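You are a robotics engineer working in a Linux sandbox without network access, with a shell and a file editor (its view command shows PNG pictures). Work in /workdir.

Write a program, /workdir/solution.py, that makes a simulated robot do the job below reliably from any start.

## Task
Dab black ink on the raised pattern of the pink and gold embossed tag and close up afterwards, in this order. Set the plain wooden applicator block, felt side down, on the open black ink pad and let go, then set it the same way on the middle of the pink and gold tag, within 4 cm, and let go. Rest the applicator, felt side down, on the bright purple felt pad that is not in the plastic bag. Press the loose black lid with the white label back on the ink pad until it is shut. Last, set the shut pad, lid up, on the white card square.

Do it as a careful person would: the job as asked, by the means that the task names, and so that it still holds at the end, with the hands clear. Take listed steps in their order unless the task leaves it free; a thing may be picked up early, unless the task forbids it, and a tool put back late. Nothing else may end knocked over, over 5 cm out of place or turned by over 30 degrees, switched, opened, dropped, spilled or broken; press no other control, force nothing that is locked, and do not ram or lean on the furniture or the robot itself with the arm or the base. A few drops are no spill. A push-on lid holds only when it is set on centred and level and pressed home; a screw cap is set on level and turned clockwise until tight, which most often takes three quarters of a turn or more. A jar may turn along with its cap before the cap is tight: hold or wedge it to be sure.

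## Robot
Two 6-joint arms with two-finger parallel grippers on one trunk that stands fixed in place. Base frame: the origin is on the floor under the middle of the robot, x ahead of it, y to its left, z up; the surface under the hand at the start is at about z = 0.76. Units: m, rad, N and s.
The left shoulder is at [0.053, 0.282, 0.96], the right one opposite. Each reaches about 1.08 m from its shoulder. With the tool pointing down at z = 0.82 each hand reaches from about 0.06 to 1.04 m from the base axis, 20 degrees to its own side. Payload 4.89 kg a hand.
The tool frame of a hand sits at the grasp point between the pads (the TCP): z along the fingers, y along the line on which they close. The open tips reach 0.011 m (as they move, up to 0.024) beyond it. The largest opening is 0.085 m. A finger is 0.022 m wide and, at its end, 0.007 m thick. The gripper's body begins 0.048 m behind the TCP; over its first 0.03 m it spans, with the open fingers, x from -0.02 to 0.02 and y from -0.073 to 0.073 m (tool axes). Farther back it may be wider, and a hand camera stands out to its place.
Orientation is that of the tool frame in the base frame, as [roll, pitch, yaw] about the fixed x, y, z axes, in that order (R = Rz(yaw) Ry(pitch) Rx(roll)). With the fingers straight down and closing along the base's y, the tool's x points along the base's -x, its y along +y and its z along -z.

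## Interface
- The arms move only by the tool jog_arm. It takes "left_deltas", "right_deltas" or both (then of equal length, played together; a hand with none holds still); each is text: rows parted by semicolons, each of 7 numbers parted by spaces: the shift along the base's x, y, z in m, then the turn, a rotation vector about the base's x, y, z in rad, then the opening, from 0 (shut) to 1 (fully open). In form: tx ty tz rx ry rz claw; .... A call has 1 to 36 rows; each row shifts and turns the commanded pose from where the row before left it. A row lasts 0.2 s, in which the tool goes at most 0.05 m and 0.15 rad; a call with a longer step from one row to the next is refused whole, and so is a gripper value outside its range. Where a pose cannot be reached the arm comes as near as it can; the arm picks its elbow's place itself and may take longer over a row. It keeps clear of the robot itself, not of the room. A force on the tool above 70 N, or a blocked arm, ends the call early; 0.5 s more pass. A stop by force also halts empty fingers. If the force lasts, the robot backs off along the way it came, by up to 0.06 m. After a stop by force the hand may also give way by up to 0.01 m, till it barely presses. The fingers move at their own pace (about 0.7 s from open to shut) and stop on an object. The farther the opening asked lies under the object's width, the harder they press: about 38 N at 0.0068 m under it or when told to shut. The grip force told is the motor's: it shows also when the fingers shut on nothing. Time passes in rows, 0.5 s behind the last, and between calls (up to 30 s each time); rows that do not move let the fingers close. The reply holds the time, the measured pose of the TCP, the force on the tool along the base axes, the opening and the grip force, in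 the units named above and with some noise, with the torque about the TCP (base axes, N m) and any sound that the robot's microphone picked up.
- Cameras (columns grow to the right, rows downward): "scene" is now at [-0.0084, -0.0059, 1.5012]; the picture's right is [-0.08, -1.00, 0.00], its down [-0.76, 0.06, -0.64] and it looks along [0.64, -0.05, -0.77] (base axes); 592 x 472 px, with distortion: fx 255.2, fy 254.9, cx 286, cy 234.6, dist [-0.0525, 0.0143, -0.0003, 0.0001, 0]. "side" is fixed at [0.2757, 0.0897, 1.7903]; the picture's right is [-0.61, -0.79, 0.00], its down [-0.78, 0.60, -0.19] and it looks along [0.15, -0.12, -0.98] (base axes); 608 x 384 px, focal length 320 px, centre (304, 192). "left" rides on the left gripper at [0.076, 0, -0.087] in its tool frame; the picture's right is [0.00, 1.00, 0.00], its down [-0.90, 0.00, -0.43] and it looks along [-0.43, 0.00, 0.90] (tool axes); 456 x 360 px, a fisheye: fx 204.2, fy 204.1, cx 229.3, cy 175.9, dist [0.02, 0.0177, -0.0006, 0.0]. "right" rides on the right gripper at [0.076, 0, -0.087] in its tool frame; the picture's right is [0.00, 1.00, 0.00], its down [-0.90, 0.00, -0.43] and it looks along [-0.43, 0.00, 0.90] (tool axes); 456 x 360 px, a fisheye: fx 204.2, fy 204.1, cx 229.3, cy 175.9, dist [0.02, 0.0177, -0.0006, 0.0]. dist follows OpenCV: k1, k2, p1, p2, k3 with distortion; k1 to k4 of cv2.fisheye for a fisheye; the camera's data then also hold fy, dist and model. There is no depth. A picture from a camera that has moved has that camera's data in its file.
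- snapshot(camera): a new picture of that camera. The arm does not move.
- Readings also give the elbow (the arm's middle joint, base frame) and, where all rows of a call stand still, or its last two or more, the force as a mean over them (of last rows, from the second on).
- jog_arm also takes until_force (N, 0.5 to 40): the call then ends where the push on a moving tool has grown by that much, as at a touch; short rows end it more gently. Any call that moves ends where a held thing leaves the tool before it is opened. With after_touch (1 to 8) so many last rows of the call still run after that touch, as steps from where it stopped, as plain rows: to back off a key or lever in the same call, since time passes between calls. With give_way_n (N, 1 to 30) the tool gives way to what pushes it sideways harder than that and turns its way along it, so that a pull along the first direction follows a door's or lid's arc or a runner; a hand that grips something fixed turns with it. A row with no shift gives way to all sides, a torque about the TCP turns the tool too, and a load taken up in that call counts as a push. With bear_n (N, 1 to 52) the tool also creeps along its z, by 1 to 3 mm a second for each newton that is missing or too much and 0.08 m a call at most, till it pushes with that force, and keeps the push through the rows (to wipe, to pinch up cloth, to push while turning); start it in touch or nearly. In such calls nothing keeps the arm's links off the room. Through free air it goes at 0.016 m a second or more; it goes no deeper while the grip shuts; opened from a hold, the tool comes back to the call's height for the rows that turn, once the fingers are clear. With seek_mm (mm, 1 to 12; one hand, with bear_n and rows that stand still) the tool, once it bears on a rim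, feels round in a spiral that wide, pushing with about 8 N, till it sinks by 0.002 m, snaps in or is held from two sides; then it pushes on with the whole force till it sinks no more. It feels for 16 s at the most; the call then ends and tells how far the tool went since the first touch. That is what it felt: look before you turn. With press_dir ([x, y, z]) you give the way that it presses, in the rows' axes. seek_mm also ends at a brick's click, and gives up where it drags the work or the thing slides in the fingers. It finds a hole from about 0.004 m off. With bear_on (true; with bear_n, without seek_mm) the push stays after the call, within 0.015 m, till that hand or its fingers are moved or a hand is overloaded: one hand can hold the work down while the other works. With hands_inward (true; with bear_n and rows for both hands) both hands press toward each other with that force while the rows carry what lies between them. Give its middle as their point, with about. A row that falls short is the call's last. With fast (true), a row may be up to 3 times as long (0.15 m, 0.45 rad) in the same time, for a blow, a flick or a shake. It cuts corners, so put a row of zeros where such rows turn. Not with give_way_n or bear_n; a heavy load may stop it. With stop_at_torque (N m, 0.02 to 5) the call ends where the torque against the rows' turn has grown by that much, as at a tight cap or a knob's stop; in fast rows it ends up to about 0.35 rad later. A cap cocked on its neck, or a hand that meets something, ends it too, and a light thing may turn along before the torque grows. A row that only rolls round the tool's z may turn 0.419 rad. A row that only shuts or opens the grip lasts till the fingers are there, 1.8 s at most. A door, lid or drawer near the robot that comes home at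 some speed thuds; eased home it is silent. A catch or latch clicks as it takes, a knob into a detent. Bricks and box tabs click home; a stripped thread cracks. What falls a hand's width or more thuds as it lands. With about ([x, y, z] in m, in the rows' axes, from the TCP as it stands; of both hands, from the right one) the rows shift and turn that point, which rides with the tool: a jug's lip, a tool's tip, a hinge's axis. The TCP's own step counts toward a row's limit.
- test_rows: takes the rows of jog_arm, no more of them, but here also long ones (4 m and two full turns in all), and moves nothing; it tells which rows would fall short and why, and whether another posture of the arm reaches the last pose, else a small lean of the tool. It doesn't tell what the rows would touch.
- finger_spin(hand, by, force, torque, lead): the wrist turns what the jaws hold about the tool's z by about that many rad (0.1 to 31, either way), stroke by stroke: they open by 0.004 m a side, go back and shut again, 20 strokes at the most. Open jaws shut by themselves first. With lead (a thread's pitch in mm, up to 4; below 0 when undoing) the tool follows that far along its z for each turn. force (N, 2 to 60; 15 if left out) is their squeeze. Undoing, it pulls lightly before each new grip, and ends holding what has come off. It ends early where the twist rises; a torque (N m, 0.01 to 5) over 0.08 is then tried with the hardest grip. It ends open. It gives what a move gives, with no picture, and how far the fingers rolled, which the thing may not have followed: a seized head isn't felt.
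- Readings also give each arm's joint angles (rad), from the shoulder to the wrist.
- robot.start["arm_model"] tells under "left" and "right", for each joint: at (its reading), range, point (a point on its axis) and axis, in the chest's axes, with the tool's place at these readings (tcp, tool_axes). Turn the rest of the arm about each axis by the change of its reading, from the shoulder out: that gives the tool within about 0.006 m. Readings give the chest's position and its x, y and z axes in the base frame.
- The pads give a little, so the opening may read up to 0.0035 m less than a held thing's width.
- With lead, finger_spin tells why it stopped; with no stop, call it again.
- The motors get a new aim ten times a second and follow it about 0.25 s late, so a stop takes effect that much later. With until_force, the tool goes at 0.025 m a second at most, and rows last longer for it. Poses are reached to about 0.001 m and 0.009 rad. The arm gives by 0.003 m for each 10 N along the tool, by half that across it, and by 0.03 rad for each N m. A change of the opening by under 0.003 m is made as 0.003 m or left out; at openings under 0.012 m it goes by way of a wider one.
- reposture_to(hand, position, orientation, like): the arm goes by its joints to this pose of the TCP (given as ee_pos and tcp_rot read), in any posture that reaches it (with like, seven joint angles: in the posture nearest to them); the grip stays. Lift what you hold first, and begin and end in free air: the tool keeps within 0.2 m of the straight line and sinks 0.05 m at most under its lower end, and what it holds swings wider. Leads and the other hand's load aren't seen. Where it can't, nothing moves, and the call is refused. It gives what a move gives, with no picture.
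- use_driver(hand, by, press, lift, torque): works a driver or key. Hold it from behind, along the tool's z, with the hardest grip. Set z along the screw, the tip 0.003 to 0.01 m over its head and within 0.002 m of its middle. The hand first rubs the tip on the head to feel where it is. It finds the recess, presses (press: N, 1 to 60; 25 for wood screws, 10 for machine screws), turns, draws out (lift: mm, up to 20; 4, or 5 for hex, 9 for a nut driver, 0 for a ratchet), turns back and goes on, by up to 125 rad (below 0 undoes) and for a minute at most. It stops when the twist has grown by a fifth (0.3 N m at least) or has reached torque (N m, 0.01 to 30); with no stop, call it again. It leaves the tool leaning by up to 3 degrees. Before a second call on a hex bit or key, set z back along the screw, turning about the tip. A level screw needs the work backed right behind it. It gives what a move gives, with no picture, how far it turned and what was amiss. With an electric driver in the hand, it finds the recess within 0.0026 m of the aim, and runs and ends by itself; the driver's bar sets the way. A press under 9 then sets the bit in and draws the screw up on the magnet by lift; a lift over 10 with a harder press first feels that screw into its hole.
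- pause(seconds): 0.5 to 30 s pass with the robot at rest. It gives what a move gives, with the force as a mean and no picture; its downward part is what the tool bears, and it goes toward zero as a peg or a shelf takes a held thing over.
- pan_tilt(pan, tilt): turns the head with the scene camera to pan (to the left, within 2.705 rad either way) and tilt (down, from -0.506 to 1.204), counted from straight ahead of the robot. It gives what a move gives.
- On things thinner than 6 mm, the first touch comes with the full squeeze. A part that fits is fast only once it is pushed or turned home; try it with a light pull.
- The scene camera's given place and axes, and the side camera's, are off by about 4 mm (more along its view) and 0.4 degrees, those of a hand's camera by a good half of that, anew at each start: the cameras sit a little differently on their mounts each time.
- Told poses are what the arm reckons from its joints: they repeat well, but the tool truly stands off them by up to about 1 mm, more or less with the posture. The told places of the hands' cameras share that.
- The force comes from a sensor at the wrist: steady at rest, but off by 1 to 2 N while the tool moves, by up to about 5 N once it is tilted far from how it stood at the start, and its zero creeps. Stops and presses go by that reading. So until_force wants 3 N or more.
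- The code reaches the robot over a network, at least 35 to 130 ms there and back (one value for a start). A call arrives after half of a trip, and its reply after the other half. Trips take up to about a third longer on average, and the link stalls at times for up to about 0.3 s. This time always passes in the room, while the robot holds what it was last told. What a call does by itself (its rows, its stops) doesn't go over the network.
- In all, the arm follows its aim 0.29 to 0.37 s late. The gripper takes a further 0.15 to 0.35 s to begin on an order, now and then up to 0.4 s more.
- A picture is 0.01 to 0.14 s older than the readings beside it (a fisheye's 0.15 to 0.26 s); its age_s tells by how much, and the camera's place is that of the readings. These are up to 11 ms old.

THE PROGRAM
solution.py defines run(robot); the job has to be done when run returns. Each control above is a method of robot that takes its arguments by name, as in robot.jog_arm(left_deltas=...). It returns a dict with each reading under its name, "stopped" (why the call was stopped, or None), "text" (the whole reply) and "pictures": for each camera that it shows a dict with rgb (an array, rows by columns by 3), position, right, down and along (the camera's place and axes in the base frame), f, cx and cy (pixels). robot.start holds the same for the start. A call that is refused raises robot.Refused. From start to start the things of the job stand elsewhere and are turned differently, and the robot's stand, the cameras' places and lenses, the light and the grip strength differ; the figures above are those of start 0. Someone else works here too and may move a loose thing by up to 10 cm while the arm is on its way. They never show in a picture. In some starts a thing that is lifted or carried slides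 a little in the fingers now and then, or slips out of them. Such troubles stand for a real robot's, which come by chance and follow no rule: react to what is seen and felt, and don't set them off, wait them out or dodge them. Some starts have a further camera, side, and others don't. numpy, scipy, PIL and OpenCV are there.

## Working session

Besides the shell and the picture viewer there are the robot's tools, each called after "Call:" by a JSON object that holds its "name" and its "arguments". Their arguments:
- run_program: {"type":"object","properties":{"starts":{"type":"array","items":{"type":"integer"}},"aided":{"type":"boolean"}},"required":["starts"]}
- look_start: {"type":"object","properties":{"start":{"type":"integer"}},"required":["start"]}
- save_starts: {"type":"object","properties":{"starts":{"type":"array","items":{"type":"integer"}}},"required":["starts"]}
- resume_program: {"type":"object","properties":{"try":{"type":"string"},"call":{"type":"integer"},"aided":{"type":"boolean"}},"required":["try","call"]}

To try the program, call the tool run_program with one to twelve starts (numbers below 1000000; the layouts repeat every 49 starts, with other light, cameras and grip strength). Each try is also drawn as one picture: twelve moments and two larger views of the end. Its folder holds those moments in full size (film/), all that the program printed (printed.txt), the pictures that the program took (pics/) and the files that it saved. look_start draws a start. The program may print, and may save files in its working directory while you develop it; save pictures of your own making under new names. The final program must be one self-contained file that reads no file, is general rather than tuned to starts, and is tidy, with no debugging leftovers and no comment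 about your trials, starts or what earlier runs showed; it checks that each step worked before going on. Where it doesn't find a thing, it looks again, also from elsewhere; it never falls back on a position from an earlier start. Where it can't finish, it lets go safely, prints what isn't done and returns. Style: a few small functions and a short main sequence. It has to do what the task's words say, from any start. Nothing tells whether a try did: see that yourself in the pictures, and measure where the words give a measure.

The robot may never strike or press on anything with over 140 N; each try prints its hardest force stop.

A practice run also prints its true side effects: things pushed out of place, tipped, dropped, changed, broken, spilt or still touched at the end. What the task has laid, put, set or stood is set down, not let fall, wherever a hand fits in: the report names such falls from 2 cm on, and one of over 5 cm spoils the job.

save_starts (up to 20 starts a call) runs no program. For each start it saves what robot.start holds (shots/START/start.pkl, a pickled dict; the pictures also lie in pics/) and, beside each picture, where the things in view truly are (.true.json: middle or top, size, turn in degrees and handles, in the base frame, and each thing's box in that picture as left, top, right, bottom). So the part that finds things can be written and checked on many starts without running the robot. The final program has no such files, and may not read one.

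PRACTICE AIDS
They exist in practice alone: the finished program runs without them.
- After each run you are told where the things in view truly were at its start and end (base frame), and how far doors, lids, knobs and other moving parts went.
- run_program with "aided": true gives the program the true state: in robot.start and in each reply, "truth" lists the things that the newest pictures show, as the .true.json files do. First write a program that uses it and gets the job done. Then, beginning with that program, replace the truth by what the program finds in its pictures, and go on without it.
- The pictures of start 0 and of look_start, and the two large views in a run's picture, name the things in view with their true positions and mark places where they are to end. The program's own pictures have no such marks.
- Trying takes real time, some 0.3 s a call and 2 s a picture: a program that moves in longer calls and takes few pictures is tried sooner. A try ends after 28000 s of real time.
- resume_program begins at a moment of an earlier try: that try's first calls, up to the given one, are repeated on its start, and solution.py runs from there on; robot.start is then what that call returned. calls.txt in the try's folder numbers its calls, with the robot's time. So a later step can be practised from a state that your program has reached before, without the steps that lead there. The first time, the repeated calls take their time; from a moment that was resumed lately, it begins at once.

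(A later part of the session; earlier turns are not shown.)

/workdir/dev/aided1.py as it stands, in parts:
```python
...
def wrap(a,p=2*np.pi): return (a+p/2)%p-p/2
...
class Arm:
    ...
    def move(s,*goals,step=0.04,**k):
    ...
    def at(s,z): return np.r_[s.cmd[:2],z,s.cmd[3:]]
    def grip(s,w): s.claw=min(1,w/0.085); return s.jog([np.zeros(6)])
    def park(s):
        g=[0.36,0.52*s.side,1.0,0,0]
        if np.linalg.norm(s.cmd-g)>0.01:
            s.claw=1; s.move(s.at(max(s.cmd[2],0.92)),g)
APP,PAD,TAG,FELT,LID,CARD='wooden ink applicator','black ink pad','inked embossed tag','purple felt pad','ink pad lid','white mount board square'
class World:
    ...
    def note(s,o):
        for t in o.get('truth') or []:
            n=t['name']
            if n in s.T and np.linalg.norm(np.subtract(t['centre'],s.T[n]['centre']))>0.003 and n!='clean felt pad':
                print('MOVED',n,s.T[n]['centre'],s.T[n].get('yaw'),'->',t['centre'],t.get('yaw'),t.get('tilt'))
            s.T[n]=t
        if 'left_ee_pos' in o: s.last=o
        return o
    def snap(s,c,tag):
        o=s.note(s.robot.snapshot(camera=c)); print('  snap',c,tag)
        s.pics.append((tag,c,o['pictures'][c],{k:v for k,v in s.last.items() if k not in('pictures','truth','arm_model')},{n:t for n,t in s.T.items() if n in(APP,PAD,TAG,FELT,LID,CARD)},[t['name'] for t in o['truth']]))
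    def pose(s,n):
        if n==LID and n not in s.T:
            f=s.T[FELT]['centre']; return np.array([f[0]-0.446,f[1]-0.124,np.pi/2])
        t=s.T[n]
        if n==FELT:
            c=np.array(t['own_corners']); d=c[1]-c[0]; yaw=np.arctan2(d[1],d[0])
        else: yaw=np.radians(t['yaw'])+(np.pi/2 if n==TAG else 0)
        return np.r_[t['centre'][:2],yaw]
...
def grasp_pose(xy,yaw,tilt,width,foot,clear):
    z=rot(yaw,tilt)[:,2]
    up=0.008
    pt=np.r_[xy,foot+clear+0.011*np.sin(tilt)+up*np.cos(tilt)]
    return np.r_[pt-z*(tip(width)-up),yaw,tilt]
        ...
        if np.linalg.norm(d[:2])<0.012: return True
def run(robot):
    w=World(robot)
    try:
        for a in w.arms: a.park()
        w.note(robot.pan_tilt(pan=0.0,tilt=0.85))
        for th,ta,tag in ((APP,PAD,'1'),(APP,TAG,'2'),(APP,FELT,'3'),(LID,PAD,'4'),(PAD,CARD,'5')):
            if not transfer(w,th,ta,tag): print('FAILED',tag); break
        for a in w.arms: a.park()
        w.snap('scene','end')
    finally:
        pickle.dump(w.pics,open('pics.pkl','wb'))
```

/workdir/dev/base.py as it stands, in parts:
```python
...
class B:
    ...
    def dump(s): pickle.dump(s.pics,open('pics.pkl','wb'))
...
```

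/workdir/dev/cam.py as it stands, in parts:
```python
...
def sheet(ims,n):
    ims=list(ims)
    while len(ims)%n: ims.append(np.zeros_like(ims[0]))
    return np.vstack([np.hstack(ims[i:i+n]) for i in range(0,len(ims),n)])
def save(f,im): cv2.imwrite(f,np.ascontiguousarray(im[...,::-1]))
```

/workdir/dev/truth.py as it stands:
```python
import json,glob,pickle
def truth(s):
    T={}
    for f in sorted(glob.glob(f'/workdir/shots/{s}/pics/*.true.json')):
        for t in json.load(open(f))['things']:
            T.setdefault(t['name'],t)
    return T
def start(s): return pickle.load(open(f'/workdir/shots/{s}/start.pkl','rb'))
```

```bash
cd /workdir; head -60 runs/007_start0/printed.txt | cut -c1-200; echo ......; head -32 runs/007_start26/printed.txt | cut -c1-200;  echo ......; head -32 runs/007_start39/printed.txt | cut -c1-200
```

```text
  l 9 {} -> 2.5 [0.3599, 0.5197, 0.9999] [-0.   0.2] [0.5, -0.5, -0.1] 0.0853 0.1 []
  r 9 {} -> 5.0 [0.3594, -0.5196, 1.0001] [-0.   0.2] [0.1, -0.6, 0.7] 0.0853 0.0 []
TRANSFER wooden ink applicator black ink pad 0
  snap scene 1:scene
  r 12 {} -> 9.2 [0.6265, -0.1999, 0.8806] [-10.1   0.1] [-1.0, -0.6, 0.5] 0.0853 0.1 []
  snap right 1:target
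MOVED bottle cap [0.921, 0.184, 0.814] -70.0 -> [0.905, 0.211, 0.814] 158.0 0
MOVED bottle cap [0.905, 0.211, 0.814] 158.0 -> [0.861, 0.239, 0.814] -86.0 0
MOVED bottle cap [0.861, 0.239, 0.814] -86.0 -> [0.892, 0.239, 0.814] 60.0 0
  r 9 {} -> 11.7 [0.8118, 0.0121, 0.8801] [-1.9  0.1] [-0.7, -0.6, 0.7] 0.0853 0.0 []
MOVED bottle cap [0.892, 0.239, 0.814] 60.0 -> [0.921, 0.184, 0.814] -70.0 0
MOVED bottle cap [0.921, 0.184, 0.814] -70.0 -> [0.905, 0.211, 0.814] 158.0 0
MOVED bottle cap [0.905, 0.211, 0.814] 158.0 -> [0.861, 0.239, 0.814] -86.0 0
MOVED bottle cap [0.861, 0.239, 0.814] -86.0 -> [0.892, 0.239, 0.814] 60.0 0
  snap right 1:thing
PLAN right 0.036 [ 0.812  0.012  0.788 -0.035  0.   ] [ 0.627 -0.2    0.804 -0.175  0.   ] 0
MOVED bottle cap [0.892, 0.239, 0.814] 60.0 -> [0.921, 0.184, 0.814] -70.0 0
MOVED bottle cap [0.921, 0.184, 0.814] -70.0 -> [0.905, 0.211, 0.814] 158.0 0
MOVED bottle cap [0.905, 0.211, 0.814] 158.0 -> [0.861, 0.239, 0.814] -86.0 0
MOVED bottle cap [0.861, 0.239, 0.814] -86.0 -> [0.892, 0.239, 0.814] 60.0 0
  r 3 {} -> 13.6 [0.812, 0.0119, 0.8231] [-1.9  0.1] [0.1, -1.1, 0.4] 0.0519 0.0 []
MOVED bottle cap [0.892, 0.239, 0.814] 60.0 -> [0.921, 0.184, 0.814] -70.0 0
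MOVED bottle cap [0.921, 0.184, 0.814] -70.0 -> [0.905, 0.211, 0.814] 158.0 0
MOVED bottle cap [0.905, 0.211, 0.814] 158.0 -> [0.861, 0.239, 0.814] -86.0 0
MOVED bottle cap [0.861, 0.239, 0.814] -86.0 -> [0.892, 0.239, 0.814] 60.0 0
  snap right 1:hover
MOVED bottle cap [0.892, 0.239, 0.814] 60.0 -> [0.921, 0.184, 0.814] -70.0 0
MOVED bottle cap [0.921, 0.184, 0.814] -70.0 -> [0.905, 0.211, 0.814] 158.0 0
MOVED bottle cap [0.905, 0.211, 0.814] 158.0 -> [0.861, 0.239, 0.814] -86.0 0
  r 8 {'until_force': 6} -> 15.9 [0.8118, 0.0118, 0.7879] [-1.9  0.2] [-0.5, -0.3, 1.2] 0.0519 0.0 []
MOVED bottle cap [0.861, 0.239, 0.814] -86.0 -> [0.921, 0.184, 0.814] -70.0 0
MOVED bottle cap [0.921, 0.184, 0.814] -70.0 -> [0.905, 0.211, 0.814] 158.0 0
MOVED bottle cap [0.905, 0.211, 0.814] 158.0 -> [0.861, 0.239, 0.814] -86.0 0
  r 1 {} -> 18.0 [0.8119, 0.0118, 0.7881] [-1.9  0.2] [-0.3, -0.2, 0.8] 0.036 37.9 []
MOVED bottle cap [0.861, 0.239, 0.814] -86.0 -> [0.921, 0.184, 0.814] -70.0 0
MOVED bottle cap [0.921, 0.184, 0.814] -70.0 -> [0.905, 0.211, 0.814] 158.0 0
MOVED bottle cap [0.905, 0.211, 0.814] 158.0 -> [0.861, 0.239, 0.814] -86.0 0
  snap right 1:grip
MOVED wooden ink applicator [0.812, 0.012, 0.773] 178.0 -> [0.627, -0.2, 0.808] 170.0 0
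MOVED purple felt pad [0.866, 0.124, 0.761] None -> [0.867, 0.102, 0.761] None None
MOVED stained craft sheet [0.698, 0.125, 0.76] None -> [0.675, 0.052, 0.76] None None
MOVED black felt pad [0.794, 0.208, 0.762] None -> [0.802, 0.064, 0.762] None None
MOVED speckled grey felt pad [0.776, 0.245, 0.762] None -> [0.808, 0.106, 0.762] None None
  r 14 {} -> 21.5 [0.6271, -0.2004, 0.8226] [-10.   -0.1] [0.0, -0.4, -0.1] 0.036 37.5 []
  snap right 1:over
HELD [0.627, -0.2, 0.808] 170.0 0 exp z 0.76
MOVED wooden ink applicator [0.627, -0.2, 0.808] 170.0 -> [0.627, -0.2, 0.79] 170.0 0
  r 13 {'until_force': 3.5} -> 24.6 [0.6274, -0.2003, 0.8044] [-10.   -0.1] [-0.4, -0.6, 1.0] 0.036 37.4 ['stopped in row 12 (right hand): the force on the tool changed by as much as was asked; the co
TOUCH 0.00026454169100775804
  r 1 {} -> 25.8 [0.6274, -0.2003, 0.8044] [-10.   -0.1] [-0.5, -0.7, 1.0] 0.0516 0.1 []
  r 2 {} -> 26.9 [0.6266, -0.2005, 0.8599] [-10.  -0.] [-0.6, 0.2, -0.7] 0.0516 0.0 []
  r 1 {} -> 28.4 [0.6266, -0.2004, 0.86] [-10.  -0.] [-0.6, 0.3, -0.9] 0.0853 0.0 []
  snap right 1:after
RESULT [0. 0.] 0 [0.779, 0.8]
TRANSFER wooden ink applicator inked embossed tag 0
  snap scene 2:scene
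  r 13 {} -> 31.8 [0.318, 0.1501, 0.8802] [48.1  0. ] [-0.1, -1.3, 0.3] 0.0853 0.0 []
  snap right 2:target
  r 13 {} -> 35.1 [0.627, -0.2002, 0.8803] [-10.    0.1] [0.1, 0.1, -0.1] 0.0853 0.2 []
  snap right 2:thing
......
  l 10 {} -> 2.8 [0.3593, 0.5195, 0.9996] [0.  0.2] [-0.1, 0.2, -0.4] 0.0851 0.0 []
  r 11 {} -> 5.8 [0.3608, -0.5189, 0.9994] [-0.   0.1] [0.2, 0.3, 0.3] 0.0851 0.2 []
TRANSFER wooden ink applicator black ink pad 0
  snap scene 1:scene
  r 13 {} -> 11.4 [0.6848, -0.2134, 0.88] [69.  -0.3] [0.2, -0.1, 0.1] 0.0851 0.1 []
  snap right 1:target
MOVED bottle cap [0.971, 0.184, 0.814] -70.0 -> [0.955, 0.211, 0.814] 158.0 0
  r 9 {} -> 14.1 [0.9394, -0.0657, 0.8793] [22.  11.4] [0.5, 0.3, -0.1] 0.0851 0.1 []
MOVED bottle cap [0.955, 0.211, 0.814] 158.0 -> [0.971, 0.184, 0.814] -70.0 0
MOVED bottle cap [0.971, 0.184, 0.814] -70.0 -> [0.955, 0.211, 0.814] 158.0 0
  snap right 1:thing
PLAN right 0.036 [ 1.013 -0.031  0.79  -0.07   0.698] [ 0.681 -0.223  0.806  1.204  0.698] 0
MOVED bottle cap [0.955, 0.211, 0.814] 158.0 -> [0.971, 0.184, 0.814] -70.0 0
MOVED bottle cap [0.971, 0.184, 0.814] -70.0 -> [0.955, 0.211, 0.814] 158.0 0
MOVED bottle cap [0.955, 0.211, 0.814] 158.0 -> [0.942, 0.239, 0.814] 60.0 0
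  r 7 {} -> 17.3 [1.0136, -0.0309, 0.8251] [-3.9 40.2] [-0.6, -0.5, -0.3] 0.0521 0.1 []
  snap right 1:hover
  r 8 {'until_force': 6} -> 19.8 [1.0138, -0.031, 0.7895] [-4.  40.2] [-0.9, -0.9, -0.5] 0.0521 0.1 []
MOVED bottle cap [0.942, 0.239, 0.814] 60.0 -> [0.971, 0.184, 0.814] -70.0 0
MOVED bottle cap [0.971, 0.184, 0.814] -70.0 -> [0.955, 0.211, 0.814] 158.0 0
  r 1 {} -> 22.1 [1.0137, -0.0309, 0.7895] [-4.  40.2] [-0.8, -0.8, -0.3] 0.0361 22.6 []
MOVED bottle cap [0.955, 0.211, 0.814] 158.0 -> [0.971, 0.184, 0.814] -70.0 0
MOVED bottle cap [0.971, 0.184, 0.814] -70.0 -> [0.955, 0.211, 0.814] 158.0 0
  snap right 1:grip
MOVED wooden ink applicator [1.023, -0.032, 0.773] -4.0 -> [0.685, -0.215, 0.808] 70.0 0
MOVED applicator's hook tape [1.023, -0.032, 0.764] -4.0 -> [0.685, -0.215, 0.799] 70.0 180
MOVED used brown applicator felt [1.023, -0.032, 0.761] -4.0 -> [0.685, -0.215, 0.796] 70.0 180
  r 18 {} -> 26.6 [0.6811, -0.2227, 0.8247] [69.2 39.9] [1.8, 0.6, 0.8] 0.0361 22.3 []
  snap right 1:over
HELD [0.685, -0.215, 0.808] 70.0 0 exp z 0.76
MOVED wooden ink applicator [0.685, -0.215, 0.808] 70.0 -> [0.685, -0.215, 0.79] 70.0 0
MOVED applicator's hook tape [0.685, -0.215, 0.799] 70.0 -> [0.685, -0.215, 0.78] 70.0 180
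......
  l 12 {} -> 3.2 [0.3592, 0.5196, 0.999] [-0.   0.2] [0.0, -0.7, -0.4] 0.0853 0.1 []
  r 11 {} -> 6.2 [0.3594, -0.5201, 1.0001] [0.  0.2] [1.0, 0.3, 0.1] 0.0853 0.2 []
TRANSFER wooden ink applicator black ink pad 0
  snap scene 1:scene
  l 23 {} -> 13.8 [0.5573, -0.3069, 0.8787] [-19.9  -0.2] [0.6, -0.9, -0.9] 0.0853 0.1 []
  snap left 1:target
  l 15 {} -> 17.7 [0.9448, 0.0771, 0.8781] [-21.3  11.2] [0.2, -0.1, -0.7] 0.0853 0.1 []
MOVED bottle cap [0.971, 0.134, 0.814] -70.0 -> [0.955, 0.161, 0.814] 158.0 0
MOVED bottle cap [0.955, 0.161, 0.814] 158.0 -> [0.942, 0.189, 0.814] 60.0 0
MOVED bottle cap [0.942, 0.189, 0.814] 60.0 -> [0.911, 0.189, 0.814] -86.0 0
MOVED bottle cap [0.911, 0.189, 0.814] -86.0 -> [1.099, 0.184, 0.819] -68.0 0
  snap left 1:thing
PLAN left 0.036 [ 1.02   0.045  0.79  -0.262  0.611] [ 0.549 -0.305  0.806 -0.349  0.611] 0
MOVED bottle cap [1.099, 0.184, 0.819] -68.0 -> [0.971, 0.134, 0.814] -70.0 0
MOVED bottle cap [0.971, 0.134, 0.814] -70.0 -> [0.955, 0.161, 0.814] 158.0 0
MOVED bottle cap [0.955, 0.161, 0.814] 158.0 -> [1.099, 0.184, 0.819] -68.0 0
MOVED bottle cap [1.099, 0.184, 0.819] -68.0 -> [0.942, 0.189, 0.814] 60.0 0
MOVED bottle cap [0.942, 0.189, 0.814] 60.0 -> [0.911, 0.189, 0.814] -86.0 0
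  l 6 {} -> 20.5 [1.0209, 0.0467, 0.8244] [-14.9  34.8] [0.2, -0.1, 0.3] 0.0526 0.0 []
  snap left 1:hover
  l 8 {'until_force': 6} -> 22.9 [1.0205, 0.0468, 0.7888] [-14.9  34.7] [1.2, -0.1, -1.1] 0.0526 0.2 []
MOVED bottle cap [0.911, 0.189, 0.814] -86.0 -> [0.971, 0.134, 0.814] -70.0 0
MOVED bottle cap [0.971, 0.134, 0.814] -70.0 -> [0.955, 0.161, 0.814] 158.0 0
MOVED bottle cap [0.955, 0.161, 0.814] 158.0 -> [1.099, 0.184, 0.819] -68.0 0
MOVED bottle cap [1.099, 0.184, 0.819] -68.0 -> [0.942, 0.189, 0.814] 60.0 0
  l 1 {} -> 24.9 [1.0204, 0.0468, 0.7888] [-15.   34.7] [0.8, 0.3, -0.3] 0.036 32.0 []
MOVED bottle cap [0.942, 0.189, 0.814] 60.0 -> [0.971, 0.134, 0.814] -70.0 0
MOVED bottle cap [0.971, 0.134, 0.814] -70.0 -> [0.955, 0.161, 0.814] 158.0 0
MOVED bottle cap [0.955, 0.161, 0.814] 158.0 -> [1.099, 0.184, 0.819] -68.0 0
  snap left 1:grip
MOVED wooden ink applicator [1.028, 0.045, 0.773] 165.0 -> [0.558, -0.306, 0.808] 160.0 0
MOVED applicator's hook tape [1.028, 0.045, 0.764] 165.0 -> [0.558, -0.306, 0.798] 160.0 180
```

View /workdir/runs/007_start0/film.png

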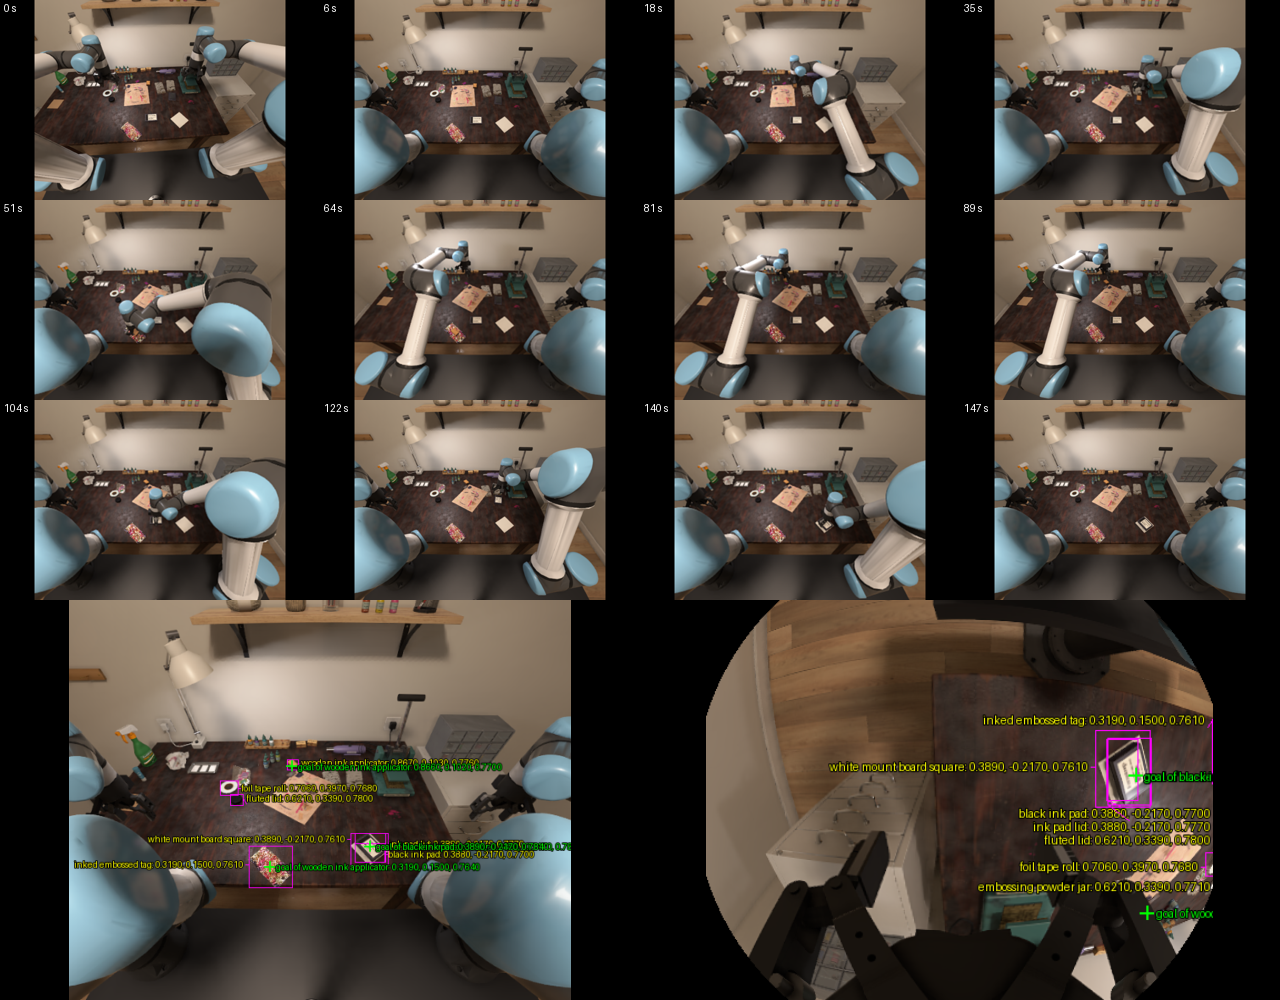

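```bash
cd /workdir/dev; python3 -c "
from cam import *; import pickle
from truth import *
P=pickle.load(open('../runs/007_start0/pics.pkl','rb'))
ims=[]
for p in P[2:6]:
    im=cv2.resize(p[2]['rgb'],None,fx=1.7,fy=1.7,interpolation=cv2.INTER_CUBIC); cv2.putText(im,p[0],(5,20),0,0.6,(0,255,0),2); ims.append(im)
save('a.png',sheet(ims,2))
for s in range(49):
    T=truth(s);f=T['purple felt pad']['centre']; dx,dy=f[0]-0.866,f[1]-0.124
    a=T['wooden ink applicator']; sh=T.get('stained craft sheet')
    print(s,round(a['centre'][0]-dx,3),round(a['centre'][1]-dy,3),a['yaw'],a['foot_top_z'],sh and (sh['centre'][2],sh['top_z'],[c[2] for c in sh['corners']]))
"
```

```text
0 0.812 0.012 178.0 [0.763, 0.783] (0.76, 0.763, [0.763, 0.76, 0.76, 0.76])
1 0.937 0.068 156.0 [0.763, 0.783] (0.76, 0.76, [0.76, 0.76, 0.76, 0.76])
2 0.702 0.139 78.0 [0.763, 0.784] (0.761, 0.763, [0.76, 0.76, 0.76, 0.76])
3 0.672 0.247 -29.0 [0.763, 0.783] None
4 0.912 0.069 148.0 [0.763, 0.783] (0.76, 0.76, [0.76, 0.76, 0.76, 0.76])
5 0.59 0.15 159.0 [0.763, 0.784] None
6 0.637 0.183 -168.0 [0.763, 0.783] None
7 0.588 0.003 -162.0 [0.763, 0.784] (0.76, 0.763, [0.76, 0.76, 0.76, 0.763])
8 0.674 0.025 -145.0 [0.763, 0.783] (0.76, 0.763, [0.76, 0.76, 0.76, 0.76])
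9 0.751 0.137 -56.0 [0.763, 0.784] (0.761, 0.763, [0.76, 0.76, 0.76, 0.76])
10 0.958 0.052 -88.0 [0.763, 0.783] None
11 0.552 0.091 110.0 [0.763, 0.784] (0.76, 0.763, [0.76, 0.76, 0.76, 0.761])
12 0.712 0.058 109.0 [0.763, 0.784] (0.761, 0.763, [0.76, 0.76, 0.76, 0.76])
13 0.694 0.057 -67.0 [0.763, 0.783] (0.76, 0.763, [0.76, 0.76, 0.76, 0.76])
14 0.93 0.041 -142.0 [0.763, 0.783] (0.76, 0.76, [0.76, 0.76, 0.76, 0.76])
15 0.535 0.073 -89.0 [0.763, 0.783] (0.76, 0.76, [0.76, 0.76, 0.76, 0.76])
16 0.636 0.058 -37.0 [0.763, 0.784] (0.76, 0.763, [0.76, 0.76, 0.76, 0.76])
17 0.976 -0.006 -6.0 [0.763, 0.783] (0.76, 0.76, [0.76, 0.76, 0.76, 0.76])
18 0.641 -0.146 -173.0 [0.763, 0.783] (0.76, 0.76, [0.76, 0.76, 0.76, 0.76])
19 0.735 0.15 55.0 [0.763, 0.783] None
20 0.82 0.023 -42.0 [0.763, 0.784] None
21 0.722 -0.009 164.0 [0.763, 0.783] (0.76, 0.76, [0.76, 0.76, 0.76, 0.76])
22 0.666 0.245 -103.0 [0.763, 0.783] (0.76, 0.763, [0.76, 0.76, 0.76, 0.76])
23 0.529 0.088 -49.0 [0.763, 0.783] None
24 0.647 0.042 -51.0 [0.763, 0.784] (0.76, 0.763, [0.76, 0.76, 0.76, 0.76])
25 0.8 0.018 42.0 [0.763, 0.784] None
26 0.973 -0.032 -4.0 [0.763, 0.783] None
27 0.785 0.003 9.0 [0.763, 0.783] (0.76, 0.762, [0.761, 0.76, 0.76, 0.76])
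28 0.711 0.106 40.0 [0.763, 0.784] (0.761, 0.763, [0.76, 0.76, 0.76, 0.76])
29 0.624 0.192 124.0 [0.763, 0.784] None
30 0.936 0.118 -84.0 [0.763, 0.783] (0.76, 0.76, [0.76, 0.76, 0.76, 0.76])
31 0.72 0.128 -35.0 [0.763, 0.784] None
32 0.643 0.144 6.0 [0.763, 0.784] None
33 0.611 0.082 -101.0 [0.763, 0.784] None
34 0.641 0.156 13.0 [0.763, 0.783] (0.761, 0.764, [0.76, 0.76, 0.76, 0.76])
35 0.701 0.02 175.0 [0.763, 0.783] None
36 0.739 0.101 157.0 [0.763, 0.783] (0.761, 0.763, [0.76, 0.76, 0.76, 0.76])
37 0.761 0.142 24.0 [0.763, 0.784] None
38 0.933 0.11 45.0 [0.763, 0.783] (0.76, 0.76, [0.76, 0.76, 0.76, 0.76])
39 0.978 0.093 165.0 [0.763, 0.783] None
40 0.697 0.036 128.0 [0.763, 0.783] None
41 0.79 0.053 15.0 [0.763, 0.784] None
42 0.753 0.129 171.0 [0.763, 0.784] (0.761, 0.763, [0.76, 0.76, 0.76, 0.76])
43 0.893 0.066 149.0 [0.763, 0.783] None
44 0.774 0.074 132.0 [0.763, 0.784] (0.761, 0.763, [0.762, 0.76, 0.76, 0.76])
45 0.644 0.257 -51.0 [0.763, 0.783] (0.76, 0.763, [0.76, 0.76, 0.76, 0.76])
46 0.716 0.195 -173.0 [0.763, 0.784] None
47 0.714 0.094 -13.0 [0.763, 0.784] (0.761, 0.763, [0.76, 0.76, 0.76, 0.76])
48 0.643 0.198 73.0 [0.763, 0.784] None
```

View /workdir/dev/a.png

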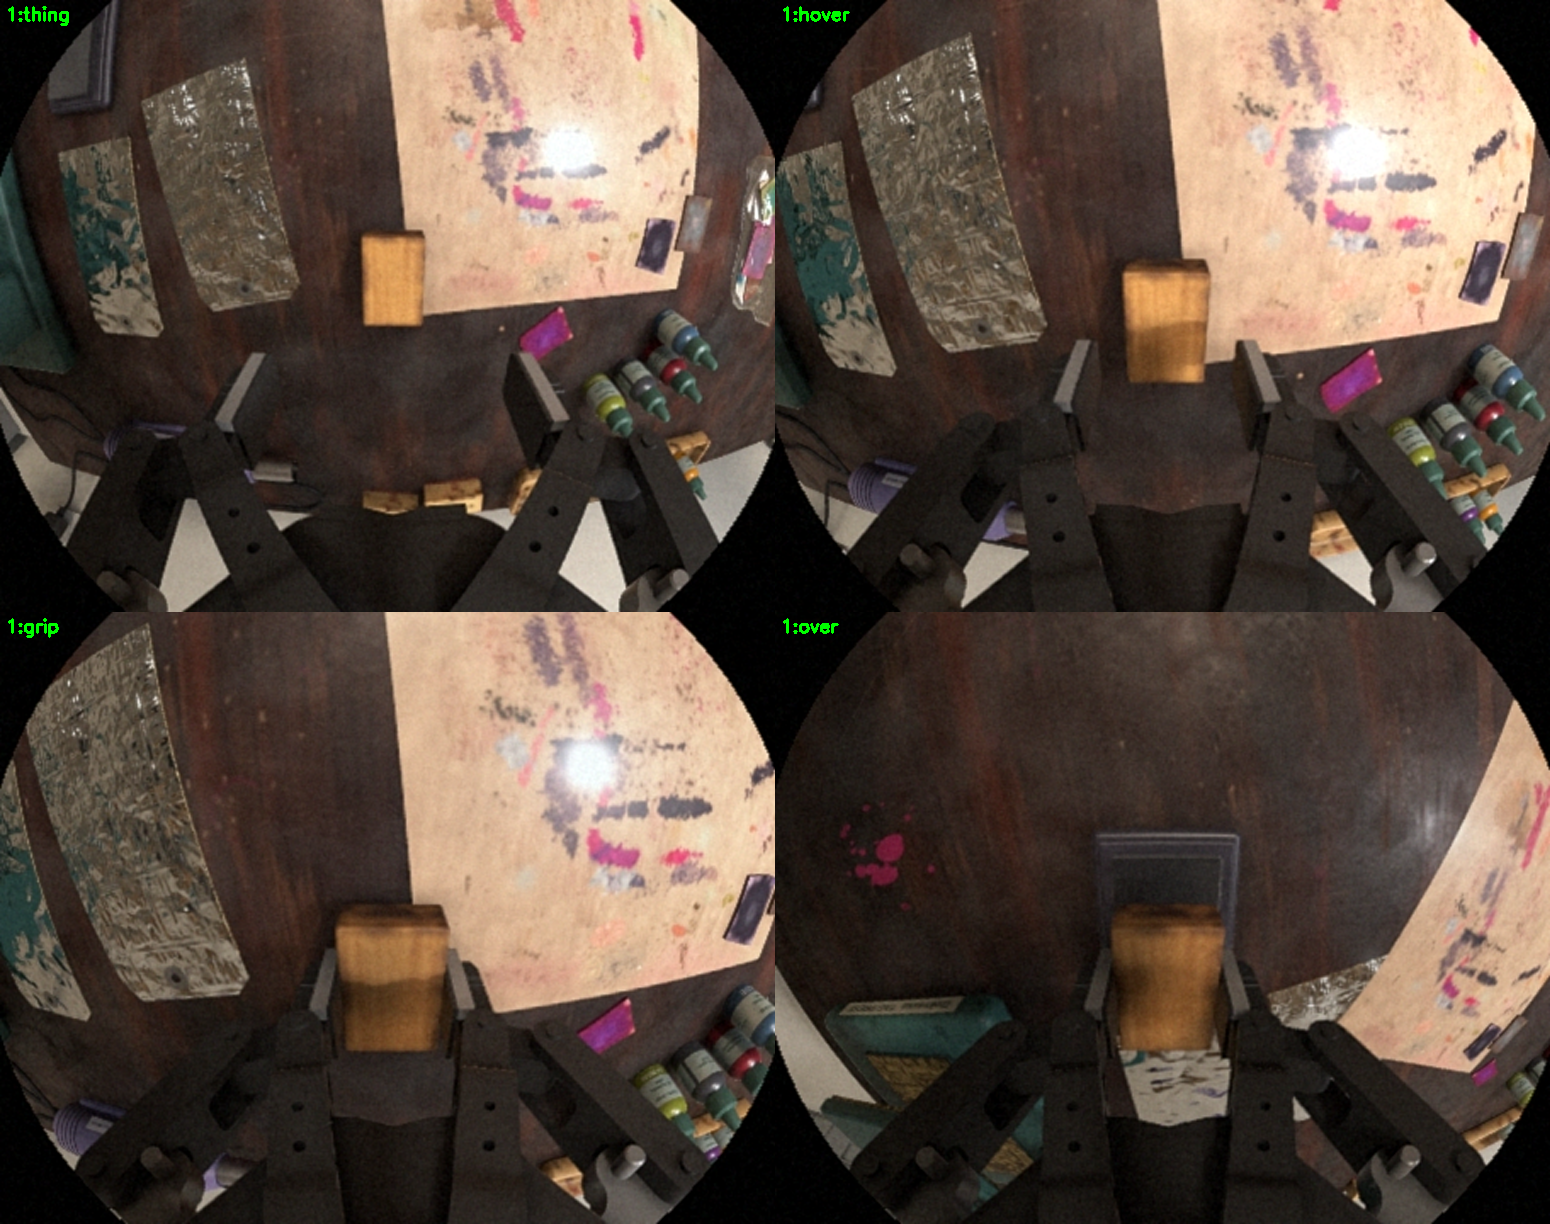

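```bash
cd /workdir; sed -i "s/and n!='clean felt pad'/and n not in('clean felt pad','bottle cap',\"applicator's hook tape\",'used brown applicator felt')/" dev/aided1.py; python3 - <<'E'
s=open('/workdir/dev/aided1.py').read()
s=s[:s.index('def run(robot)')]
open('/workdir/dev/aidlib.py','w').write(s)
s+='''
def run(robot):
    w=World(robot)
    for a in w.arms: a.park()
    w.note(robot.pan_tilt(pan=0.0,tilt=0.85)); w.snap('scene','s')
    def sh():
        t=w.T.get('stained craft sheet'); print('SHEET',t and (t['centre'],t['top_z'],t['own_corners']))
    L,R=w.arms; p=w.pose(APP)
    yaw=wrap(p[2]+0.5,np.pi)-0.5
    a=grasp_pose(p[:2],yaw,0,0.036,0.76,0.005)
    R.move([p[0]-0.12,p[1]-0.22,0.9,1.0,0.3],[p[0]-0.12,p[1]-0.22,0.81,1.0,0.4])
    L.claw=0.62; L.move(np.r_[a[:2],0.88,a[3:]],a+[0,0,.02,0,0]); L.move(a,step=0.01); L.grip(0); w.snap('right','0'); sh()
    for dz in (0.01,0.02,0.035,0.05,0.07,0.10,0.14):
        L.move(L.at(a[2]+dz),step=0.01); w.snap('right',str(dz)); sh()
    pickle.dump(w.pics,open('pics.pkl','wb'))
'''
open('/workdir/solution.py','w').write(s)
E
```

```text
(no output)
```

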